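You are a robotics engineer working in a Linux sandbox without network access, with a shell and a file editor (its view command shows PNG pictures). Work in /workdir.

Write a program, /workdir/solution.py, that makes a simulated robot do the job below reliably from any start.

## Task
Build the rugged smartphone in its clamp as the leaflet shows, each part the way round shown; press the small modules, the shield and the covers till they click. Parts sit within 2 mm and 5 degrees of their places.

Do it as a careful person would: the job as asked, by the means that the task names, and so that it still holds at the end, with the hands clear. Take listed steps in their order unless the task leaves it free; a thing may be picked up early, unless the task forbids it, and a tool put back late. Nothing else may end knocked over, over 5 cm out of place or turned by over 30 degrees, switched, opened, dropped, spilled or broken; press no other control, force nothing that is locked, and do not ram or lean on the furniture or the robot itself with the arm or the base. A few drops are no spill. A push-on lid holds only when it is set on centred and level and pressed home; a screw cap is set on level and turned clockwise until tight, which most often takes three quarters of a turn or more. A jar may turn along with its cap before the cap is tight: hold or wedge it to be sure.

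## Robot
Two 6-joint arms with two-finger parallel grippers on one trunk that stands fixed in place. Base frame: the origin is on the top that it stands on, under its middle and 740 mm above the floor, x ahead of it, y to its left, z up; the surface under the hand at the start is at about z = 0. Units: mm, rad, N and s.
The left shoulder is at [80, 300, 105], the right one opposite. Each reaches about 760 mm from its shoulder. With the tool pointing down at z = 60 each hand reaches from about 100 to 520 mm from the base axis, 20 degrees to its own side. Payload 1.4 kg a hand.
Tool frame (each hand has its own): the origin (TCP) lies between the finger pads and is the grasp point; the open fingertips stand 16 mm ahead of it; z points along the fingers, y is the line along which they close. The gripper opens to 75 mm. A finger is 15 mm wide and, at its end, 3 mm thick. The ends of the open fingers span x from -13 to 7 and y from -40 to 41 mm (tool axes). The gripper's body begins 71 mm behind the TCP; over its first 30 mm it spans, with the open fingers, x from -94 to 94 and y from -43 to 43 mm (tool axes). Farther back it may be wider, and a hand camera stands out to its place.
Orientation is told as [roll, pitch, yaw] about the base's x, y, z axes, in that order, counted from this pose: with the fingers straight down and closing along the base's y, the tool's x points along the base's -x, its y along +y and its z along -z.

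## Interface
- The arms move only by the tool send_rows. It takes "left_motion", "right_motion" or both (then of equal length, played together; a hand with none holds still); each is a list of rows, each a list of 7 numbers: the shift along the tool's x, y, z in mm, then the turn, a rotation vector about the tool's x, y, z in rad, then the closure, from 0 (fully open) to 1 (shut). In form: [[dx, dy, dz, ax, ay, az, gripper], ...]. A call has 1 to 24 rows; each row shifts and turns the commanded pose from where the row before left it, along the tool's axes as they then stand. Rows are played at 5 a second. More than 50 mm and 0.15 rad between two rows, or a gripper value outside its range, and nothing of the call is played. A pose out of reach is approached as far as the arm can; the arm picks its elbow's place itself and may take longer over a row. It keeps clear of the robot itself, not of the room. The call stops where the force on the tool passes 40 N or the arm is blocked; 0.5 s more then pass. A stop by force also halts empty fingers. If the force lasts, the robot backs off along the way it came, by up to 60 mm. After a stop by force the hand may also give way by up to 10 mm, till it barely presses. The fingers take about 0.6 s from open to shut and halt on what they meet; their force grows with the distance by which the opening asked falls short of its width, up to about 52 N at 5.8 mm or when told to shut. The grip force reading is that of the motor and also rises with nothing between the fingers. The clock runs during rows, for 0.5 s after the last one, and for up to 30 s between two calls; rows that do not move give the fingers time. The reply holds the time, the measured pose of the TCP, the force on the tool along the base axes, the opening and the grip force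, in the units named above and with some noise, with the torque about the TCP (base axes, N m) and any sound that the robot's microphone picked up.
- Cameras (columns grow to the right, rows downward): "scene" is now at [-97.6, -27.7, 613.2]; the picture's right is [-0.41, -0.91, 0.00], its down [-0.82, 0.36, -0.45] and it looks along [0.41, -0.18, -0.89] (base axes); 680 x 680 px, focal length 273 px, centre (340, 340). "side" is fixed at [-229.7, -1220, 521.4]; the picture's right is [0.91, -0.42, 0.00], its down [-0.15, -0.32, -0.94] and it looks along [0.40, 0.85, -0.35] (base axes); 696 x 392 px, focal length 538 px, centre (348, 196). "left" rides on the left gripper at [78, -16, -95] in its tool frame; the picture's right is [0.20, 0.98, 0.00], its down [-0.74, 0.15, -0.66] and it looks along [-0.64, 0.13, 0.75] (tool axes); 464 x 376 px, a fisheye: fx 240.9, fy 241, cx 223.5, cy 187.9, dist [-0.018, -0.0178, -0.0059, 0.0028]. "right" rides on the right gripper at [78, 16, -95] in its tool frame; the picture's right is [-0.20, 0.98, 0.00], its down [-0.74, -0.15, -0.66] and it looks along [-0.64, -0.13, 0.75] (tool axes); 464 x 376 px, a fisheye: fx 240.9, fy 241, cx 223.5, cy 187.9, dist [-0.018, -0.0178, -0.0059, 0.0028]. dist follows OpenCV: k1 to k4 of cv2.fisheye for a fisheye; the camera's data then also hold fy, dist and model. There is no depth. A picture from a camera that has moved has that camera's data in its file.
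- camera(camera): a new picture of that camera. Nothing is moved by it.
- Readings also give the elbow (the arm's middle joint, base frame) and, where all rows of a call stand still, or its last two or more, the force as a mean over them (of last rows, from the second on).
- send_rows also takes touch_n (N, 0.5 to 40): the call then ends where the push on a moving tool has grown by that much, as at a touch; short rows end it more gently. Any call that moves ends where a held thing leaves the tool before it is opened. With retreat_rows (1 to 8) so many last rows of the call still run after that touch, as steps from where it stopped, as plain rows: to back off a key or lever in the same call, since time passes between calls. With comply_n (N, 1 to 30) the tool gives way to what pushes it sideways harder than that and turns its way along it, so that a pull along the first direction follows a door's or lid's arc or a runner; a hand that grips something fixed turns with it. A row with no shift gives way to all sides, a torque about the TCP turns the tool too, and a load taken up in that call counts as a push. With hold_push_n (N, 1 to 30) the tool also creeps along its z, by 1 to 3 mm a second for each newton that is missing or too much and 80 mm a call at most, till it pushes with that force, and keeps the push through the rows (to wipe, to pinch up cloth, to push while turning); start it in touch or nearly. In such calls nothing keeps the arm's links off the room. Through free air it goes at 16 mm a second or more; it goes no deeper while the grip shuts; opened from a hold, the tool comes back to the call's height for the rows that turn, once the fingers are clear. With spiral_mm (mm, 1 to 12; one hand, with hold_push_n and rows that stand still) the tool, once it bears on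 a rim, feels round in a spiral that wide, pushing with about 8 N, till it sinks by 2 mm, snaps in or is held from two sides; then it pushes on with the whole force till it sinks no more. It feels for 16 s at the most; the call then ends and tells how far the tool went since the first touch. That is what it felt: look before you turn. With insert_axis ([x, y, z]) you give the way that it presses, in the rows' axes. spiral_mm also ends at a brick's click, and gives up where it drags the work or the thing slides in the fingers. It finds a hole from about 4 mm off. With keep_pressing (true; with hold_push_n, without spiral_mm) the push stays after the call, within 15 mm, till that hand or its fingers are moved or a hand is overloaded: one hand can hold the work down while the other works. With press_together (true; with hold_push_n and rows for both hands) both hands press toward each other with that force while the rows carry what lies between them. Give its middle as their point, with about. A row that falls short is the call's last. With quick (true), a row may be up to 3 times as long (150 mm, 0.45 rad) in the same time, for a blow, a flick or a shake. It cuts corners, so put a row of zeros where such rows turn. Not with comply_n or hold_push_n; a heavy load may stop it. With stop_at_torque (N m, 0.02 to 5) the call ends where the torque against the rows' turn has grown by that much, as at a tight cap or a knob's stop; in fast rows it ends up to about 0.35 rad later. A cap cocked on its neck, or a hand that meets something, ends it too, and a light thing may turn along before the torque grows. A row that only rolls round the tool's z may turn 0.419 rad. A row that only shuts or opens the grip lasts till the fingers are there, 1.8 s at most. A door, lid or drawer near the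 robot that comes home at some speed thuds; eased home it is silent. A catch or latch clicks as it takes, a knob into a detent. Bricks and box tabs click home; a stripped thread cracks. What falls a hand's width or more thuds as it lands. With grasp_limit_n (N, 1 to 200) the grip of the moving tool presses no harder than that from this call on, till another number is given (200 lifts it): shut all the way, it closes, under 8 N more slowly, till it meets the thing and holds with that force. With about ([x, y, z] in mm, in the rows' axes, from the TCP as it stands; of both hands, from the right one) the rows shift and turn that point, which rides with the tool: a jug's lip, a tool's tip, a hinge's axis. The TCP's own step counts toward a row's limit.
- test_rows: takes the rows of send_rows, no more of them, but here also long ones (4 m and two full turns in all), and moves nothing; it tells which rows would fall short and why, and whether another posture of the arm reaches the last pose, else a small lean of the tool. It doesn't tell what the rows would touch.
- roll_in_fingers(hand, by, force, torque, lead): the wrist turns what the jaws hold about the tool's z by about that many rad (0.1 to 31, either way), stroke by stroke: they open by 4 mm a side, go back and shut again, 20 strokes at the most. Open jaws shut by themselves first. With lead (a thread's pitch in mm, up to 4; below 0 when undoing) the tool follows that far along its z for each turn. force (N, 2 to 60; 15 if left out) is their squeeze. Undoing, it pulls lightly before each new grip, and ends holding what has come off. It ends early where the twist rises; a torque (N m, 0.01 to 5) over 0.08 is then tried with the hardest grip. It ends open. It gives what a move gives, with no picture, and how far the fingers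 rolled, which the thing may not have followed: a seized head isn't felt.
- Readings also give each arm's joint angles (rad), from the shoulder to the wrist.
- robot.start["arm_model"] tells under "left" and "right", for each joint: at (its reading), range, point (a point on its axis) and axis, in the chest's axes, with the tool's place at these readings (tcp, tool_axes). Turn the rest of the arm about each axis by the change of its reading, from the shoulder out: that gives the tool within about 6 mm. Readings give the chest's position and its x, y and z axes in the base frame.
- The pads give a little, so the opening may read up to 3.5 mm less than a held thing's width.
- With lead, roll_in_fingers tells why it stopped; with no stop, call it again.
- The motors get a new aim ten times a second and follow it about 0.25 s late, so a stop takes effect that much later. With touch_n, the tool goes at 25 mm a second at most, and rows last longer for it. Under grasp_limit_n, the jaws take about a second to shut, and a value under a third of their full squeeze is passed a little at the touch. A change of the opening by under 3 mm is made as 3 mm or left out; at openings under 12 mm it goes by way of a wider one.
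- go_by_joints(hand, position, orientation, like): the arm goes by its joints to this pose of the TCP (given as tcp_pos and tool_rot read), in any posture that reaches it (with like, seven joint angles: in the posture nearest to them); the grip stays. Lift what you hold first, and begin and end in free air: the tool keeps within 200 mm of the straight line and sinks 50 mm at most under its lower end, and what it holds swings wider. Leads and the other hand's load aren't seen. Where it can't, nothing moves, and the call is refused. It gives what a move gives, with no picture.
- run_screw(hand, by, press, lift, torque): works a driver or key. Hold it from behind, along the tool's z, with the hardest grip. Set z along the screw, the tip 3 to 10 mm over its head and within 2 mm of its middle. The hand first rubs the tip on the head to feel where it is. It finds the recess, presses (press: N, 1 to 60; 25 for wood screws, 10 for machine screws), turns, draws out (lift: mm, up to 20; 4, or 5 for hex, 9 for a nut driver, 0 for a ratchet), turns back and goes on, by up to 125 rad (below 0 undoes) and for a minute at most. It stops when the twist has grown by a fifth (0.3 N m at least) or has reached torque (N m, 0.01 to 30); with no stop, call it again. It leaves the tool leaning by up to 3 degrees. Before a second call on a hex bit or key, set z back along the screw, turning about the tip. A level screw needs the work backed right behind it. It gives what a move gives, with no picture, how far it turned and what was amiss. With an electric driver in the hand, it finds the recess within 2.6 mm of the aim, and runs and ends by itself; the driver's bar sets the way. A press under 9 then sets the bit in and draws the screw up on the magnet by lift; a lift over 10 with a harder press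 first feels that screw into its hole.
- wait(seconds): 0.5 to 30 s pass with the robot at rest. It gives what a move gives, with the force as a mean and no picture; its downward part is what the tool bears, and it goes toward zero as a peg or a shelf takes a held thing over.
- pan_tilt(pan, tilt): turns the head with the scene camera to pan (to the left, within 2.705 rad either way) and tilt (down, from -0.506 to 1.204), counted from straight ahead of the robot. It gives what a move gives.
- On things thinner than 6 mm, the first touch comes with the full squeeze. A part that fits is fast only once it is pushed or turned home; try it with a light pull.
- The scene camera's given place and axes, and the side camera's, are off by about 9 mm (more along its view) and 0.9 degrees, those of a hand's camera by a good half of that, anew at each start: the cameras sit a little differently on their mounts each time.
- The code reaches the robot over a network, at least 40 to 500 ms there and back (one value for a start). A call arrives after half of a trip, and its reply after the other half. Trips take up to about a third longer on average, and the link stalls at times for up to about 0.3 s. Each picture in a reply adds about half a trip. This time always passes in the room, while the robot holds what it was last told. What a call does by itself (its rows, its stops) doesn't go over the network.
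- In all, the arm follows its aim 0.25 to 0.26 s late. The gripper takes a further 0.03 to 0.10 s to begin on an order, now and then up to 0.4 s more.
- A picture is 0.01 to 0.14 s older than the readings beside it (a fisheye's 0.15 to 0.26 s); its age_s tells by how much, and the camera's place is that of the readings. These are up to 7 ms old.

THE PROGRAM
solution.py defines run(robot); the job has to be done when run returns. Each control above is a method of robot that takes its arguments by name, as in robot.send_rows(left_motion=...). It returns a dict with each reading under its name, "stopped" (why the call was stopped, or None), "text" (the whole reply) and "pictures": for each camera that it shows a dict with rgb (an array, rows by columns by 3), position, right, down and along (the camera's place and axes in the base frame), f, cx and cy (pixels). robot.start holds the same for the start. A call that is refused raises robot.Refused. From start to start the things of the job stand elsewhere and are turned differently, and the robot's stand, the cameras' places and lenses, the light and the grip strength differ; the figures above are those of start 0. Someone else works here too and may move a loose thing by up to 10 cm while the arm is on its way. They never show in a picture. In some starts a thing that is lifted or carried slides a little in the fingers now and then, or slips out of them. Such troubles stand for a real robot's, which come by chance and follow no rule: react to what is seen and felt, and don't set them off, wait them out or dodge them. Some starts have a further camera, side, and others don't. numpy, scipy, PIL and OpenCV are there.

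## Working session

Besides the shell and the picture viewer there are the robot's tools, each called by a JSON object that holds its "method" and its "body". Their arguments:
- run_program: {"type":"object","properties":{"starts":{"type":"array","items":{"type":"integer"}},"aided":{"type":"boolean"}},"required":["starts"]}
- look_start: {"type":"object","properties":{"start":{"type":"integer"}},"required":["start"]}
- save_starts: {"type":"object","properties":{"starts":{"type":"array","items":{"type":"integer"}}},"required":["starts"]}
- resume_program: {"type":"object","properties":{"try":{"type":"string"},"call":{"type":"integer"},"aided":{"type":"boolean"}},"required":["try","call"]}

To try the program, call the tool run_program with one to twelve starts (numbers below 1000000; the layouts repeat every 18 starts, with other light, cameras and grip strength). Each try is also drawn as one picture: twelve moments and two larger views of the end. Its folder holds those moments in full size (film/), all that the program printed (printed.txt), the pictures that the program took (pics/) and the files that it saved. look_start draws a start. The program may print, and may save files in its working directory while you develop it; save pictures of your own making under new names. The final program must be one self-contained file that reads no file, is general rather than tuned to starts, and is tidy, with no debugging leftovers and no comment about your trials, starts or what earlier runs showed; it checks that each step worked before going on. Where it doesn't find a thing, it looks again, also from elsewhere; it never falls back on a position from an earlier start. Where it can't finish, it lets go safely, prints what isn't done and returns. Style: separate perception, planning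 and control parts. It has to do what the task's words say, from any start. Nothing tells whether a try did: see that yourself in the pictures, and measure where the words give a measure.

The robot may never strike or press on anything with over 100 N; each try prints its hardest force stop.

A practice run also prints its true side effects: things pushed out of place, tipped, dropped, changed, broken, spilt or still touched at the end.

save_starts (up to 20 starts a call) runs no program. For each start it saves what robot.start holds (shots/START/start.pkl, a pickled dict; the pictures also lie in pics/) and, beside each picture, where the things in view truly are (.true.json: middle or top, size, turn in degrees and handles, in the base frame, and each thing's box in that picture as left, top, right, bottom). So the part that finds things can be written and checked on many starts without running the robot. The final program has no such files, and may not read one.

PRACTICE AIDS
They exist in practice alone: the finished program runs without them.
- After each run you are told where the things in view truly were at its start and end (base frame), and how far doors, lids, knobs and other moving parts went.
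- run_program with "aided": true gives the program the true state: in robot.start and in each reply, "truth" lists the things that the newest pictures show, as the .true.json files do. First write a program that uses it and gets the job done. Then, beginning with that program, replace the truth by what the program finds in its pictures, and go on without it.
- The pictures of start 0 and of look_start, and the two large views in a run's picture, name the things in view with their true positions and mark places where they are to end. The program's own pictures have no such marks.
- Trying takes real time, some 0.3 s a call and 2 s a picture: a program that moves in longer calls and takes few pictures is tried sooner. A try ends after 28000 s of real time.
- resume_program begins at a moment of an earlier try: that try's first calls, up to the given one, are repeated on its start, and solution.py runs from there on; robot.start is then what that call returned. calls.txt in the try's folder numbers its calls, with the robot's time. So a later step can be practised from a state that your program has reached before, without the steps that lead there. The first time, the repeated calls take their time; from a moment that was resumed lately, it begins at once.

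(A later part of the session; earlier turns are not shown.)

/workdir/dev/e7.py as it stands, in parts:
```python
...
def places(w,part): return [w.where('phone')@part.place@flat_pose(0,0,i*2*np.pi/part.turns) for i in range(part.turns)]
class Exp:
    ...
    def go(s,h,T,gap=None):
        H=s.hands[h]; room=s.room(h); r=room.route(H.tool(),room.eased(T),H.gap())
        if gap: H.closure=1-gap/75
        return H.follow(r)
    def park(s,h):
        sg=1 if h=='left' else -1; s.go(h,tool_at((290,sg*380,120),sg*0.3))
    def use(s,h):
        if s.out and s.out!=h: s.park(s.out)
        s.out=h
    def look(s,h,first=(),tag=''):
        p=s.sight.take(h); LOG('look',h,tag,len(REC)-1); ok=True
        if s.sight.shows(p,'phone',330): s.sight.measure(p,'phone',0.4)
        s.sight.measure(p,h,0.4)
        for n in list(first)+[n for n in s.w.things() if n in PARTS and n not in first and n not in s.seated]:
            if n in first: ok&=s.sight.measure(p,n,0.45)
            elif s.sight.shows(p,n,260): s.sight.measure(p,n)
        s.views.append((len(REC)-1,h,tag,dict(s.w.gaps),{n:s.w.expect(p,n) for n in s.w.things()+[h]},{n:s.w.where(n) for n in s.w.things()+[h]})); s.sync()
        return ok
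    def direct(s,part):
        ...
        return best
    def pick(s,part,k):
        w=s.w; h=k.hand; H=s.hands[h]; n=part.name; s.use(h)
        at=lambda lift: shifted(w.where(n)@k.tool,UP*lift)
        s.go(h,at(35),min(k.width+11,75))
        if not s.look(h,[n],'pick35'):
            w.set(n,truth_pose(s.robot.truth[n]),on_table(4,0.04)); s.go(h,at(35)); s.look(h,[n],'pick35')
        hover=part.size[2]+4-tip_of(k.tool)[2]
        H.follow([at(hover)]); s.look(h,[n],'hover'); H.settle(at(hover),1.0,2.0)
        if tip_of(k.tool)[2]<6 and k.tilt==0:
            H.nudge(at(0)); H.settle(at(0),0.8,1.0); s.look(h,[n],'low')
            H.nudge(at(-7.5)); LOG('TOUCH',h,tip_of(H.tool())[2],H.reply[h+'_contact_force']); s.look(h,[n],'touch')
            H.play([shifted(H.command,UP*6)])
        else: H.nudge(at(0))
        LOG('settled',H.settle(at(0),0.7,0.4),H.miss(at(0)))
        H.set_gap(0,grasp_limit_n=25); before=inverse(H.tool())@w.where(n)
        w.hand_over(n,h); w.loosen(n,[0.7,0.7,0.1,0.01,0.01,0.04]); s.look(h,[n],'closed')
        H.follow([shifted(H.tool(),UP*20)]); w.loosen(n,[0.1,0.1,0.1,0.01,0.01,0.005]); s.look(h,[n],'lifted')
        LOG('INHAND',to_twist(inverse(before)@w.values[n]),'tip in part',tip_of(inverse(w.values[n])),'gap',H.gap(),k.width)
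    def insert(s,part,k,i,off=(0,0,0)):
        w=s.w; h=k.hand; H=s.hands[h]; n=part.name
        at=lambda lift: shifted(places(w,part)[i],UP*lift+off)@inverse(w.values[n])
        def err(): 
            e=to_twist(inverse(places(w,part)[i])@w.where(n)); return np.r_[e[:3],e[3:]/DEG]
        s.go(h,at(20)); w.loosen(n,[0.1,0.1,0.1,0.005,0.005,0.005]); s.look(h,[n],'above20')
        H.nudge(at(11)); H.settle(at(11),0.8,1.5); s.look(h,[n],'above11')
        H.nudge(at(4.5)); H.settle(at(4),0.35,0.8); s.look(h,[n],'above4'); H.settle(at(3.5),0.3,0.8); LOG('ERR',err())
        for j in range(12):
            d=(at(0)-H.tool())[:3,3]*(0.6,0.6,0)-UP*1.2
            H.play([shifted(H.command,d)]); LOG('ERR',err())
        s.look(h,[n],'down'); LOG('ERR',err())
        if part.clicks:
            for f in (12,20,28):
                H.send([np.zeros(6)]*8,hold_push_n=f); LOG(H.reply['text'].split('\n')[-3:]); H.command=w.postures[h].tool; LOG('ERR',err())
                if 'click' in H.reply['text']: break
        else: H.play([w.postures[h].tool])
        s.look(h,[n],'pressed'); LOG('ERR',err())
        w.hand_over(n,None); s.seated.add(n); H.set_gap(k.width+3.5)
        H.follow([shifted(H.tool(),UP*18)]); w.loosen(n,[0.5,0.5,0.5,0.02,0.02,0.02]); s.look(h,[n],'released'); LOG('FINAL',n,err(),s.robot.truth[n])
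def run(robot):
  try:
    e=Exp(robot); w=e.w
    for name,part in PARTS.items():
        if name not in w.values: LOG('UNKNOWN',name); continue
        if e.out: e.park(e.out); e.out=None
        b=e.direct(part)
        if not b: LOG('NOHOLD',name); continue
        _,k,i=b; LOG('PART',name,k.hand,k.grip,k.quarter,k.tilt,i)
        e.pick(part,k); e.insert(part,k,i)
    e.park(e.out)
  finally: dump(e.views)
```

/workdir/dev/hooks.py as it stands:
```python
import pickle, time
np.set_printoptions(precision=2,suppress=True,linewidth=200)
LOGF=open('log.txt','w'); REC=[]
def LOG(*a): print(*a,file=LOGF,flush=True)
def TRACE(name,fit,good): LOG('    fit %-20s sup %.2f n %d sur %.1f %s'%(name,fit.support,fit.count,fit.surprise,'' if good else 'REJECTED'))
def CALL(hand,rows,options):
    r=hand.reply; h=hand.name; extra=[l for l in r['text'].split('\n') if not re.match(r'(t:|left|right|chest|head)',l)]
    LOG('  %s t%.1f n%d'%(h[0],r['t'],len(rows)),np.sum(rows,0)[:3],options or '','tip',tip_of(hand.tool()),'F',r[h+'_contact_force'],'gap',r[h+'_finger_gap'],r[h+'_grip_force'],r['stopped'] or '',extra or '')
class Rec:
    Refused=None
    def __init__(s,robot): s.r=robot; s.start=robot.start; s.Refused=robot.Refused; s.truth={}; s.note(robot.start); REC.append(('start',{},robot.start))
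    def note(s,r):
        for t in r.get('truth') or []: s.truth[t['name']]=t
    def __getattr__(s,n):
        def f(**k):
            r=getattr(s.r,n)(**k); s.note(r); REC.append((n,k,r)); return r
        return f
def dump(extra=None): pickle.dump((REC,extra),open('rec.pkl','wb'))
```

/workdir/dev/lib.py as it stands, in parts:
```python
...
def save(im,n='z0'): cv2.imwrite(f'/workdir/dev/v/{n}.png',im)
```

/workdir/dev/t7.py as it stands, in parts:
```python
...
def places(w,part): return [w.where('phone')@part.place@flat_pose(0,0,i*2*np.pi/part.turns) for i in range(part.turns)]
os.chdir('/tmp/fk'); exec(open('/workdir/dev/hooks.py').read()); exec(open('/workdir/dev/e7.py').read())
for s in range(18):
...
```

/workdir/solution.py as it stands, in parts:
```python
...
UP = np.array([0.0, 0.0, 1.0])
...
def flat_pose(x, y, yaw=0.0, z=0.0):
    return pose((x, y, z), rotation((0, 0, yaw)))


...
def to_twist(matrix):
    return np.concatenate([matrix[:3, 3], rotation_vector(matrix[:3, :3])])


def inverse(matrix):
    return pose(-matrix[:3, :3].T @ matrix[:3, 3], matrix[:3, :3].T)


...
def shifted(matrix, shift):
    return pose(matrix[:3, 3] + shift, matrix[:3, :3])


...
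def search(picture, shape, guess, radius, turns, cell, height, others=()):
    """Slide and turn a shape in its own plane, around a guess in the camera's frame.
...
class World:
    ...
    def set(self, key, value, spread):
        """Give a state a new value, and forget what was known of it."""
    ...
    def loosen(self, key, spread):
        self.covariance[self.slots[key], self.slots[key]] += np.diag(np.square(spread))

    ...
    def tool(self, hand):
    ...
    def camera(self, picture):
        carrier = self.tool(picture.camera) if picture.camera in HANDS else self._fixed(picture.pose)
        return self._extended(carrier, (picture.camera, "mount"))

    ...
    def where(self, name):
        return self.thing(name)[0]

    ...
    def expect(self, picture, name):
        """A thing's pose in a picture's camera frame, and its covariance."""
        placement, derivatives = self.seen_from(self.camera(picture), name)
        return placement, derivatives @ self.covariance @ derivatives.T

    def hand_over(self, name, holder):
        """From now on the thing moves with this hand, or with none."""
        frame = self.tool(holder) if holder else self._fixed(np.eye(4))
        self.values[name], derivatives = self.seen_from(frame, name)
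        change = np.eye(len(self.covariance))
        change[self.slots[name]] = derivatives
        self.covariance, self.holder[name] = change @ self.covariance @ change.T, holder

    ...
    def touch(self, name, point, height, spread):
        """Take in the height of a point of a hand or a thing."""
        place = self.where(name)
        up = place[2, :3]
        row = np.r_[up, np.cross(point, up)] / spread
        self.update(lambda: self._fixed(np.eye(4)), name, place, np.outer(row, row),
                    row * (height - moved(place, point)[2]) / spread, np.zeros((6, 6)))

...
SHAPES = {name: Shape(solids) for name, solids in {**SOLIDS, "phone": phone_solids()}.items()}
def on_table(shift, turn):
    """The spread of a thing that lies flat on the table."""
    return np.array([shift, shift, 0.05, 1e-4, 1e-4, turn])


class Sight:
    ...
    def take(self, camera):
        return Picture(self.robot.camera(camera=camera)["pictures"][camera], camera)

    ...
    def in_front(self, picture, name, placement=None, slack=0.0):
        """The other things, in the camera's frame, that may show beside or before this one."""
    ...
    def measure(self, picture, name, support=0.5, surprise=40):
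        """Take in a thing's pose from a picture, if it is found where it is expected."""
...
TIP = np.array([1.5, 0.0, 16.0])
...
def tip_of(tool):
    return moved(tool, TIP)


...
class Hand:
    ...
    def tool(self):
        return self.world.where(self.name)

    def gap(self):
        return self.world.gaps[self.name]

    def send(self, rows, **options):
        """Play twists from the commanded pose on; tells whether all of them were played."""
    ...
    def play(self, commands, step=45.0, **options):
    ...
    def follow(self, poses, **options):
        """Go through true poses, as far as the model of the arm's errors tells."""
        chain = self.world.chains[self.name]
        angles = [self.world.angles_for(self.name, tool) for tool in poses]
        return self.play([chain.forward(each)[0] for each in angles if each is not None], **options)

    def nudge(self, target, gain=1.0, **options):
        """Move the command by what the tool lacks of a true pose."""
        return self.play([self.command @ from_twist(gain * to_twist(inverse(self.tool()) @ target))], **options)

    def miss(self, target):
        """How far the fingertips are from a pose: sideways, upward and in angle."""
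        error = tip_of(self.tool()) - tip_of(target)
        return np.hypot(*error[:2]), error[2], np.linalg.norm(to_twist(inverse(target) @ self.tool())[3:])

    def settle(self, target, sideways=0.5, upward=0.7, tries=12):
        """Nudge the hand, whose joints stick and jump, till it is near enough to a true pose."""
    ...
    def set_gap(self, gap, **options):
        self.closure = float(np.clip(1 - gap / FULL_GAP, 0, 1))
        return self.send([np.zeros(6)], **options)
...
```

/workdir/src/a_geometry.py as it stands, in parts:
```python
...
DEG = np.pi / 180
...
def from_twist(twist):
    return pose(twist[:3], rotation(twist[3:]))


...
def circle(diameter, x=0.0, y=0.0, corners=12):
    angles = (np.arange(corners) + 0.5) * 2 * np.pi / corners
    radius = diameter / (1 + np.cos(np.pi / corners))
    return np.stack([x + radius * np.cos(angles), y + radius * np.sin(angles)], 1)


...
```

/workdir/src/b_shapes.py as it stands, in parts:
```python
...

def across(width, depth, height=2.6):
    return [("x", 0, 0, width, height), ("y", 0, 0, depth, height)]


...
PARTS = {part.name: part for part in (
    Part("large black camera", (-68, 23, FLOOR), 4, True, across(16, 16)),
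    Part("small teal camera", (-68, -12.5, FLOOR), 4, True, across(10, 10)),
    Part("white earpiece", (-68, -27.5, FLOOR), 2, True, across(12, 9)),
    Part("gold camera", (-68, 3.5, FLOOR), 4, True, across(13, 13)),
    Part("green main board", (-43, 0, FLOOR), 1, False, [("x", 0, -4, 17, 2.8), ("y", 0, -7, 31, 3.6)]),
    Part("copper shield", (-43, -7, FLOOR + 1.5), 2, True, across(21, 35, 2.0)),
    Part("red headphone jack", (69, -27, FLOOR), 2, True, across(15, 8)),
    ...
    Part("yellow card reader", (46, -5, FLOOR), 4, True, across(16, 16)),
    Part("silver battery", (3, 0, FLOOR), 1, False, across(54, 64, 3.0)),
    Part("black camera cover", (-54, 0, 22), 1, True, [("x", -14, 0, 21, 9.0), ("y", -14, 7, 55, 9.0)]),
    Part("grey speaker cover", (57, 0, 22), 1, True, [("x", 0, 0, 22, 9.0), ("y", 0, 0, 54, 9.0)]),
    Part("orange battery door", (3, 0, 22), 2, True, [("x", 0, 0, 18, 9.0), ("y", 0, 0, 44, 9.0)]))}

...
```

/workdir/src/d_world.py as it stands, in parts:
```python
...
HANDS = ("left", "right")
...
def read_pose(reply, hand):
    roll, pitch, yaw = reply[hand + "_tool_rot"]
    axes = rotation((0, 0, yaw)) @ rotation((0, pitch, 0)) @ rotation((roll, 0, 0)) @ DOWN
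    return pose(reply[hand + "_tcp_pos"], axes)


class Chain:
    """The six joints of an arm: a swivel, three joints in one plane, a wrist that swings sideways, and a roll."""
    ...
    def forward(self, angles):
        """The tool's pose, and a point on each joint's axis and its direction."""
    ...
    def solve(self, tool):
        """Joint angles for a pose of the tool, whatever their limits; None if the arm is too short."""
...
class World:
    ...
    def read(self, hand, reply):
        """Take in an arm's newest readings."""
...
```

View /workdir/dev/v/z0.png

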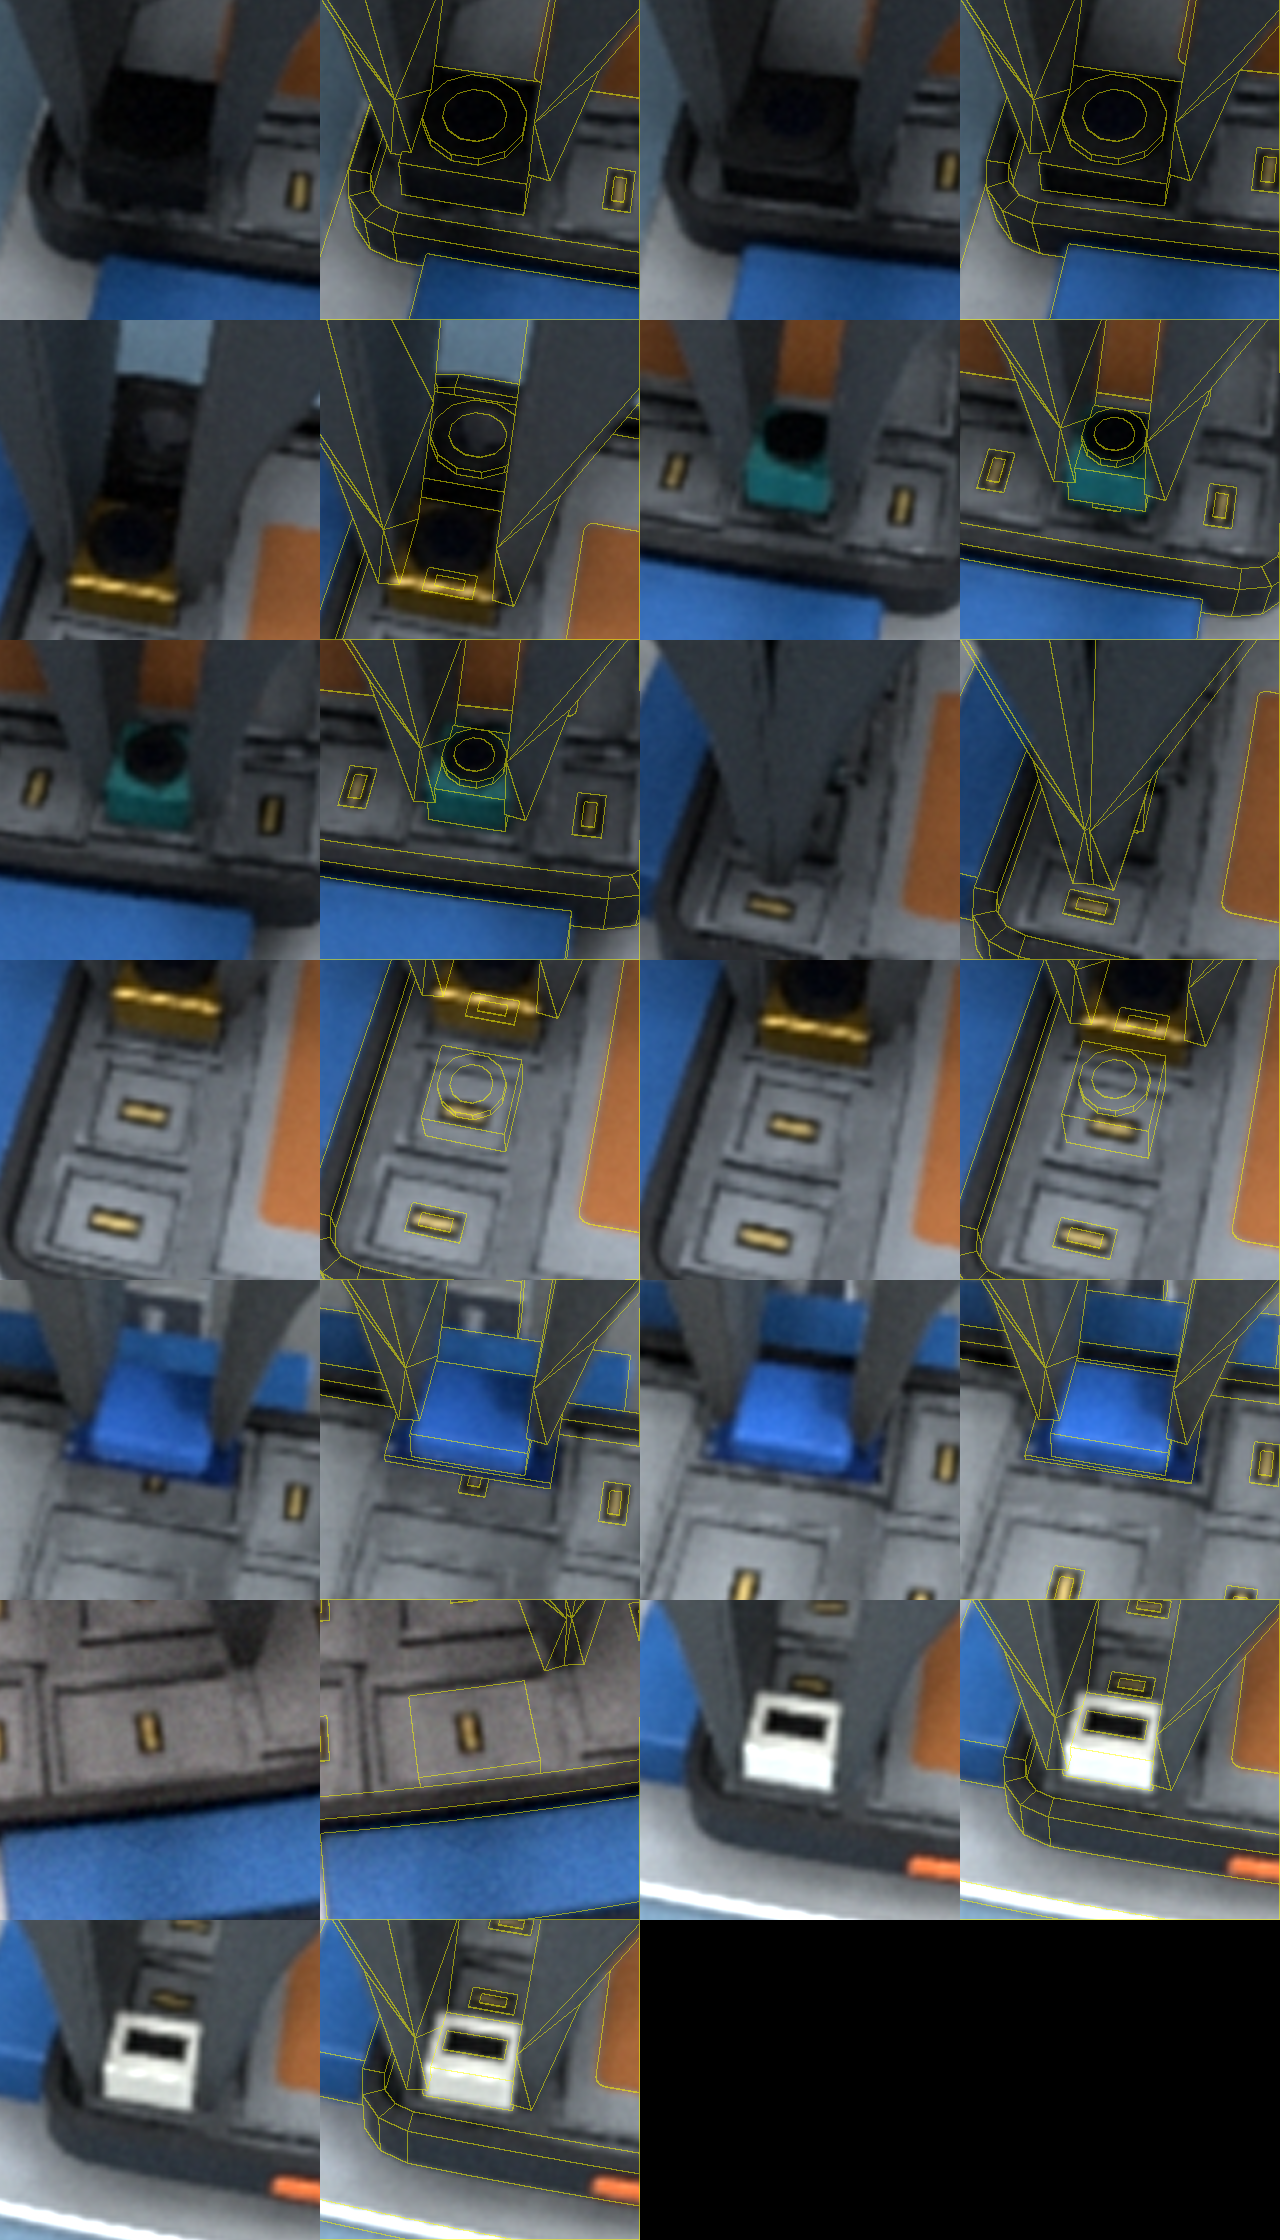

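```bash
cd /workdir && python - <<'E'
import pickle,re
for s in (15,13):
  R,V=pickle.load(open(f'runs/011_start{s}/rec.pkl','rb'))
  S=[(i,k,r) for i,(m,k,r) in enumerate(R) if m=='send_rows']
  for j,(i,k,r) in enumerate(S):
    if k.get('hold_push_n')==28:
        h='left' if 'left_motion' in k else 'right'
        print(s,i,' | '.join('z%.1f F%.0f g%.0f %s%s'%(q[h+'_tcp_pos'][2],q[h+'_contact_force'][2],q[h+'_finger_gap'],(q['stopped'] or '')[30:55],q.get('heard') or '') for _,_,q in S[j-3:j+3]), 'dz',round(S[j+2][1][h+'_motion'][0][2]))
E
```

```text
15 78 z37.0 F4 g15  | z34.9 F10 g15 snap | z33.9 F17 g15  | z32.6 F26 g15  | z32.8 F25 g19  | z33.5 F16 g19  dz -18
15 157 z34.9 F5 g9  | z34.3 F12 g9  | z33.4 F18 g9  | z32.4 F27 g9  | z33.0 F27 g14  | z33.6 F15 g14  dz -19
15 217 z39.2 F2 g0  | z35.8 F10 g0  | z35.0 F17 g0  | z33.8 F26 g0  | z37.5 F1 g16  | z35.7 F17 g16  dz -21
15 282 z36.3 F5 g12  | z35.8 F11 g12  | z34.8 F18 g12  | z34.4 F26 g12  | z34.3 F26 g17  | z35.1 F15 g17  dz -18
15 406 z36.7 F4 g20  | z36.1 F9 g20  | z34.9 F16 g20  | z33.8 F25 g20  | z33.2 F24 g26  | z34.1 F15 g26  dz -17
15 470 z37.6 F5 g7  | z36.9 F10 g7  | z34.5 F17 g7  | z33.5 F24 g7  | z33.6 F24 g12  | z34.5 F16 g12  dz -18
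15 557 z36.0 F3 g0  | z35.0 F10 g0  | z34.0 F18 g0  | z32.6 F23 g0  | z33.6 F22 g19  | z34.4 F15 g19  dz -18
15 634 z39.8 F4 g35  | z38.5 F11 g35  | z37.7 F16 g35  | z36.5 F23 g35  | z42.8 F-1 g41  | z38.8 F20 g41  dz -18
15 713 z40.7 F22 g9  | z41.8 F16 g9  | z41.4 F20 g9  | z32.8 F24 g9  | z32.8 F24 g13  | z35.3 F16 g13  dz -18
15 796 z38.4 F3 g0  | z37.4 F10 g0  | z36.2 F17 g0  | z34.8 F24 g0  | z35.4 F25 g20  | z36.1 F17 g20  dz -19
15 943 z32.8 F1 g0  the force on the tool pa | z28.9 F9 g0  | z26.7 F18 g0  | z23.7 F24 g0  | z25.0 F24 g0  | z26.4 F17 g0  dz -19
15 1016 z41.0 F2 g0  | z36.6 F8 g0  | z35.4 F17 g0  | z33.9 F24 g0  | z39.1 F1 g25  | z36.6 F16 g25  dz -23
15 1080 z51.0 F2 g17  | z49.7 F10 g17  | z47.3 F16 g17 snap | z45.9 F25 g17  | z52.1 F0 g21  | z47.4 F14 g21  dz -24
13 63 z53.3 F1 g0  | z39.0 F8 g0  | z38.0 F16 g0  | z35.7 F24 g0  | z36.0 F25 g11  | z38.2 F13 g11  dz -17
13 145 z36.6 F8 g0  | z36.0 F12 g0  | z35.2 F19 g0  | z34.0 F26 g0  | z38.0 F1 g13  | z35.9 F16 g13  dz -22
13 232 z37.1 F5 g11  | z36.5 F12 g11  | z35.7 F18 g11  | z34.5 F27 g11  | z38.0 F1 g16  | z36.2 F14 g16  dz -22
13 324 z38.5 F5 g12  | z36.7 F11 g12  | z35.4 F18 g12  | z34.3 F26 g12  | z39.2 F1 g17  | z36.1 F13 g17  dz -23
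13 478 z41.7 F1 g0  | z36.1 F9 g0  | z35.7 F19 g0  | z35.2 F25 g0  | z35.0 F26 g2  | z35.5 F15 g2  dz -19
13 554 z39.8 F5 g14  | z38.6 F10 g14 snap | z36.8 F17 g14  | z35.5 F23 g14  | z40.2 F1 g20 pop | z37.3 F20 g20  dz -17
13 619 z38.0 F5 g7  | z37.1 F11 g7  | z35.9 F18 g7  | z34.1 F26 g7  | z33.3 F24 g31  | z34.4 F19 g31  dz -17
13 676 z38.9 F6 g19  | z38.6 F12 g19  | z37.5 F20 g19  | z36.3 F27 g20  | z36.2 F26 g24  | z36.9 F16 g24  dz -17
13 736 z38.5 F6 g15  | z37.5 F11 g15  | z36.5 F18 g15  | z34.2 F25 g15  | z32.2 F24 g19  | z34.2 F16 g19  dz -17
13 804 z49.7 F4 g21  | z48.7 F10 g21  | z46.8 F19 g21 snap | z46.0 F24 g21  | z46.1 F23 g24  | z46.9 F16 g24  dz -19
13 880 z40.2 F1 g0  | z38.2 F11 g0  | z37.6 F16 g0  | z37.0 F25 g0  | z41.5 F25 g57  | z42.0 F16 g57  dz -21
13 955 z42.9 F0 g0  | z35.1 F10 g0  | z34.0 F17 g0  | z33.3 F27 g0  | z34.0 F24 g21  | z35.0 F18 g21  dz -18
```

```bash
cd /workdir && cat > dev/t9.py <<'E'
exec(open('/workdir/dev/lib.py').read())
rows=[]
for run in ['010_start1','010_start2','010_start5','010_start9','011_start15']:
    R,V=pickle.load(open(f'runs/{run}/rec.pkl','rb')); st=R[0][2]; ch={h:Chain(st,h) for h in HANDS}; cmd={h:read_pose(st,h) for h in HANDS}; X={h:[] for h in HANDS}
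    for m,k,r in R[1:]:
        if m!='send_rows': continue
        if 'hold_push_n' in k: break
        h='left' if 'left_motion' in k else 'right'
        if r['stopped'] or 'out of reach' in r['text']: break
        for row in k[h+'_motion']: cmd[h]=cmd[h]@from_twist(np.array(row[:6]))
        T=read_pose(r,h); q=ch[h].solve(T); qc=ch[h].solve(cmd[h])
        if q is None or qc is None: continue
        _,pts,ax=ch[h].forward(q); F=np.array(r[h+'_contact_force']); M=np.array(r[h+'_torque'])
        tau=(np.cross(T[:3,3]-pts,F)/1000*ax).sum(1)+ax@M
        X[h].append(np.r_[(q-qc)/DEG,tau,F])
    for h in HANDS:
        A=np.array(X[h])
        if len(A)<10: continue
        o=[]
        for j in range(6):
            c=np.polyfit(A[:,j],A[:,6+j],1); res=A[:,6+j]-np.polyval(c,A[:,j]); o.append('%.2f(%.2f) d%.2f'%(c[0],res.std(),A[:,j].std()))
        print(run,h[0],len(A),' | '.join(o)); rows.append(A)
A=np.vstack(rows); im=np.full((400,1200,3),255,'u1')
for j in range(6):
    for a in A: cv2.circle(im,(int(200*j+100+a[j]/np.abs(A[:,j]).max()*95),int(200-a[6+j]/np.abs(A[:,6+j]).max()*190)),1,(0,0,0))
print(np.abs(A).max(0)); save(im)
E
OMP_NUM_THREADS=1 python dev/t9.py
```

```text
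010_start1 l 22 -0.39(0.18) d0.16 | 0.15(0.42) d0.27 | 0.84(0.75) d0.37 | -0.25(0.56) d0.36 | -0.24(0.11) d0.13 | -0.11(0.08) d0.16
010_start2 l 24 0.38(0.22) d0.16 | 0.06(0.60) d0.34 | 0.90(1.17) d0.31 | 0.64(0.96) d0.24 | 0.09(0.11) d0.08 | -0.06(0.11) d0.22
010_start9 l 68 0.12(0.21) d0.16 | 0.89(0.50) d0.30 | 0.71(0.82) d0.47 | 0.08(0.58) d0.48 | -0.21(0.10) d0.10 | -0.11(0.08) d0.20
010_start9 r 65 0.42(0.20) d0.17 | 0.74(0.68) d0.32 | 0.87(0.73) d0.56 | -0.12(0.62) d0.72 | -0.09(0.11) d0.22 | 0.05(0.09) d0.20
011_start15 l 51 -0.09(0.27) d0.09 | 1.12(0.54) d0.27 | 0.72(1.06) d0.42 | -0.03(0.75) d0.34 | -0.42(0.10) d0.13 | -0.24(0.10) d0.15
[0.5  1.14 1.63 2.81 0.57 0.67 0.91 3.12 2.65 2.34 0.36 0.37 9.   7.6  8.5 ]
```

View /workdir/dev/v/z0.png

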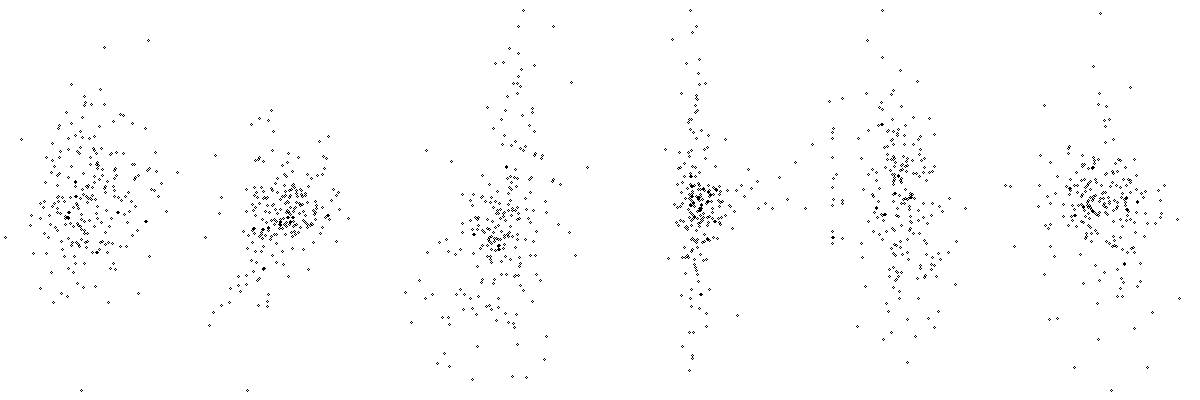

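```bash
cd /workdir && python - <<'E'
def sub(f,a,b):
    s=open(f).read(); assert a in s,(f,a); open(f,'w').write(s.replace(a,b))
sub('src/b_shapes.py','def across(width, depth, height=2.6):','def across(width, depth, height=3.7):')
sub('src/b_shapes.py','("x", 0, -4, 17, 2.8), ("y", 0, -7, 31, 3.6)','("x", 0, -4, 17, 3.5), ("y", 0, -7, 31, 3.8)')
sub('src/b_shapes.py','across(21, 35, 2.0)','across(21, 35, 2.5)')
sub('src/b_shapes.py','across(54, 64, 3.0)','across(54, 64, 4.5)')
for a in ('(-54, 0, 22)','(57, 0, 22)','(3, 0, 22)'): sub('src/b_shapes.py',a,a.replace('22','21'))
s=open('dev/e7.py').read()
a=s.index("    def pick(s,part,k):"); b=s.index("def run(robot):")
s=s[:a]+'''    def pick(s,part,k):
        w=s.w; h=k.hand; H=s.hands[h]; n=part.name; s.use(h)
        at=lambda lift: shifted(w.where(n)@k.tool,UP*lift)
        s.go(h,at(35),min(k.width+12,75))
        if not s.look(h,[n],'pick35'):
            g=w.expect(s.last,n)[0]; sh=SHAPES[n]; c=max(0.8,part.size.max()/40); r=search(s.last,sh,g,110,np.arange(0,2*np.pi/part.turns,0.15),c,part.size[2]-1,s.sight.in_front(s.last,n,g,110))
            LOG('SEARCH',r[0][0]); w.set(n,w.camera(s.last)[0]@r[0][1],on_table(2,0.08)); return False
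        height=tip_of(k.tool)[2]; hover=part.size[2]+4-height
        H.follow([at(hover)]); s.look(h,[n],'hover'); H.settle(at(hover),1.0,2.0)
        if height<6 and k.tilt==0 and n!='green main board':
            H.nudge(at(0)); H.settle(at(0),0.8,1.5); s.look(h,[n],'low')
            H.nudge(at(-height-6)); F=H.reply[h+'_contact_force']; LOG('TOUCH',h,tip_of(H.tool())[2],F); w.touch(h,TIP,-0.1*max(F[2],0),0.3)
            H.play([shifted(H.command,UP*(height+6))])
        else: H.nudge(at(0))
        LOG('settled',H.settle(at(0),0.9,0.5),H.miss(at(0)))
        H.set_gap(0,grasp_limit_n=35); before=inverse(H.tool())@w.where(n)
        w.hand_over(n,h); w.loosen(n,[0.7,0.7,0.1,0.01,0.01,0.04]); s.look(h,[n],'closed')
        H.follow([shifted(H.tool(),UP*20)]); w.loosen(n,[0.1,0.1,0.1,0.01,0.01,0.005]); s.look(h,[n],'lifted')
        LOG('INHAND',to_twist(inverse(before)@w.values[n]),'tip in part',tip_of(inverse(w.values[n])),'gap',H.gap(),k.width)
        return True
    def insert(s,part,k,i,off=(0,0,0)):
        w=s.w; h=k.hand; H=s.hands[h]; n=part.name
        at=lambda lift: shifted(places(w,part)[i],UP*lift+off)@inverse(w.values[n])
        def err(): 
            e=to_twist(inverse(w.where('phone')@part.place)@w.where(n)@inverse(flat_pose(0,0,i*2*np.pi/part.turns))); return np.r_[e[:3],e[3:]/DEG]
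        def down(d,**o): return H.send([np.r_[H.command[:3,:3].T@(-UP*min(d,40)),0,0,0]]*int(np.ceil(d/40)),**o)
        s.go(h,at(20)); w.loosen(n,[0.1,0.1,0.1,0.005,0.005,0.005]); s.look(h,[n],'above20')
        if H.gap()<k.width-4: LOG('LOST'); w.hand_over(n,None); return
        H.nudge(at(11)); H.settle(at(11),0.8,1.5); s.look(h,[n],'above11')
        for attempt in range(3):
            H.nudge(at(4.5)); H.settle(at(4),0.6,1.0); s.look(h,[n],'above4'); H.settle(at(4),0.45,1.0); LOG('ERR',err())
            H.send([np.zeros(6)]*2,hold_push_n=12,spiral_mm=2.5,insert_axis=[float(x) for x in H.command[:3,:3].T@-UP]); LOG('SPIRAL',err(),H.reply['stopped'],H.reply['text'].split('\\n')[22:]); snap='snap' in H.reply['text']
            down(12,touch_n=1.5); snap|='snap' in H.reply['text']
            for f in (20,30):
                if snap or not part.clicks: break
                down(80,touch_n=f); snap|='snap' in H.reply['text']; LOG('PRESS',f,err(),snap)
            s.look(h,[n],'pressed'); LOG('ERR',err())
            if snap or not part.clicks: break
            H.follow([at(7)]); w.loosen(n,[0.3,0.3,0.5,0.03,0.03,0.02]); s.look(h,[n],'again')
        w.hand_over(n,None); s.seated.add(n); H.set_gap(k.width+3.5)
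        H.follow([shifted(H.tool(),UP*18)]); w.set(n,places(w,part)[i],[0.7,0.7,0.5,0.02,0.02,0.03]); s.look(h,[n],'released'); LOG('FINAL',n,attempt,snap,err(),s.robot.truth[n])
'''+s[b:]
s=s.replace("p=s.sight.take(h); LOG","p=s.last=s.sight.take(h); LOG").replace("s.sight.measure(p,h,0.4)","s.sight.measure(p,h,0.3)")
s=s[:s.index("def run(robot):")]+'''def run(robot):
  try:
    e=Exp(robot); w=e.w
    for name,part in PARTS.items():
      for again in range(3):
        if name not in w.values: LOG('UNKNOWN',name); break
        if e.out: e.park(e.out); e.out=None
        b=e.direct(part)
        if not b: LOG('NOHOLD',name); break
        _,k,i=b; LOG('PART',name,k.hand,k.grip,k.quarter,k.tilt,i)
        if e.pick(part,k): e.insert(part,k,i); break
    e.park(e.out)
  finally: dump(e.views)
'''
open('dev/e8.py','w').write(s)
E
cat src/[a-g]_*.py dev/hooks.py dev/e8.py > solution.py; python -c "
import ast;ast.parse(open('solution.py').read())"
```

```text
(no output)
```

{"method": "run_program", "body": {"starts": [15,12], "aided": true}}

```text
start 15: the program ran to its end; ended at 916 s after 704 calls; force stops 0; side effects: none; picture: runs/012_start15/film.png
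truly, at the start (base frame, mm): green main board middle [233.0, 362.0, 4.0], turned -147.0 degrees; silver battery middle [423.0, 425.0, 5.0], turned 102.0 degrees; large black camera middle [241.0, -39.0, 4.0], turned 166.0 degrees; gold camera middle [400.0, 308.0, 4.0], turned -69.0 degrees; small teal camera middle [147.0, 180.0, 4.0], turned 64.0 degrees; white earpiece middle [331.0, 190.0, 4.0], turned 120.0 degrees; loudspeaker middle [234.0, -183.0, 4.0], turned -132.0 degrees; blue charging module middle [408.0, 209.0, 4.0], turned -103.0 degrees; yellow card reader middle [292.0, 178.0, 3.0], turned 55.0 degrees; silver buzzer middle [433.0, -118.0, 3.0], turned 137.0 degrees; red headphone jack middle [168.0, 137.0, 4.0], turned 147.0 degrees; black camera cover middle [338.0, -177.0, 7.0], turned 158.0 degrees; grey speaker cover middle [216.0, 75.0, 7.0], turned 74.0 degrees; orange battery door middle [474.0, -248.0, 7.0], turned 119.0 degrees; copper shield middle [193.0, 183.0, 3.0], turned -107.0 degrees; leaflet middle [611.0, 90.0, 133.0], turned -92.0 degrees
truly, at the end (base frame, mm): green main board middle [372.0, 93.0, 23.0], turned -90.0 degrees; silver battery middle [375.0, 47.0, 23.0], turned -90.0 degrees; large black camera middle [398.0, 118.0, 23.0], turned -180.0 degrees; gold camera middle [378.0, 118.0, 23.0], turned -90.0 degrees; small teal camera middle [362.0, 118.0, 23.0], turned -89.0 degrees; white earpiece middle [331.0, 189.0, 4.0], turned 120.0 degrees; loudspeaker middle [395.0, -6.0, 22.0], turned -89.0 degrees; blue charging module middle [368.0, -20.0, 22.0], turned -90.0 degrees; yellow card reader middle [370.0, 4.0, 21.0], turned 90.0 degrees; silver buzzer middle [349.0, 3.0, 21.0], turned 90.0 degrees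; red headphone jack middle [348.0, -19.0, 22.0], turned 90.0 degrees; black camera cover middle [338.0, -177.0, 7.0], turned 158.0 degrees; grey speaker cover middle [375.0, -7.0, 28.0], turned -90.0 degrees; orange battery door middle [375.0, 47.0, 28.0], turned 90.0 degrees; copper shield middle [365.0, 93.0, 25.0], turned -90.0 degrees; leaflet middle [611.0, 90.0, 133.0], turned -92.0 degrees

start 12: the program ran to its end; ended at 775 s after 637 calls; force stops 1, the hardest at 54 N; side effects: none; picture: runs/012_start12/film.png
truly, at the start (base frame, mm): green main board middle [514.0, 233.0, 4.0], turned -159.0 degrees; silver battery middle [125.0, 184.0, 5.0], turned 142.0 degrees; large black camera middle [395.0, 168.0, 4.0], turned -108.0 degrees; gold camera middle [137.0, 34.0, 4.0], turned -140.0 degrees; small teal camera middle [398.0, -202.0, 4.0], turned -179.0 degrees; white earpiece middle [419.0, 312.0, 4.0], turned 138.0 degrees; loudspeaker middle [391.0, -467.0, 4.0], turned 144.0 degrees; blue charging module middle [388.0, 123.0, 4.0], turned -41.0 degrees; yellow card reader middle [259.0, -77.0, 3.0], turned 167.0 degrees; silver buzzer middle [470.0, 22.0, 3.0], turned -164.0 degrees; red headphone jack middle [149.0, -31.0, 4.0], turned 15.0 degrees; black camera cover middle [342.0, -236.0, 7.0], turned -11.0 degrees; grey speaker cover middle [328.0, -361.0, 7.0], turned 123.0 degrees; orange battery door middle [516.0, -353.0, 7.0], turned 118.0 degrees; copper shield middle [255.0, 80.0, 3.0], turned 72.0 degrees; leaflet middle [624.0, -50.0, 133.0], turned -90.0 degrees
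truly, at the end (base frame, mm): green main board middle [375.0, -7.0, 22.0], turned -90.0 degrees; silver battery middle [375.0, -53.0, 23.0], turned -90.0 degrees; large black camera middle [398.0, 18.0, 23.0], turned 180.0 degrees; small teal camera middle [362.0, 18.0, 23.0], turned -90.0 degrees; loudspeaker middle [395.0, -106.0, 22.0], turned -90.0 degrees; blue charging module middle [368.0, -120.0, 22.0], turned -90.0 degrees; yellow card reader middle [370.0, -96.0, 21.0], turned 90.0 degrees; silver buzzer middle [469.0, 22.0, 3.0], turned -164.0 degrees; red headphone jack middle [348.0, -119.0, 22.0], turned 90.0 degrees; black camera cover middle [375.0, 4.0, 28.0], turned -90.0 degrees; grey speaker cover middle [328.0, -361.0, 7.0], turned 123.0 degrees; orange battery door middle [375.0, -53.0, 28.0], turned -90.0 degrees; copper shield middle [368.0, -7.0, 24.0], turned 89.0 degrees
```

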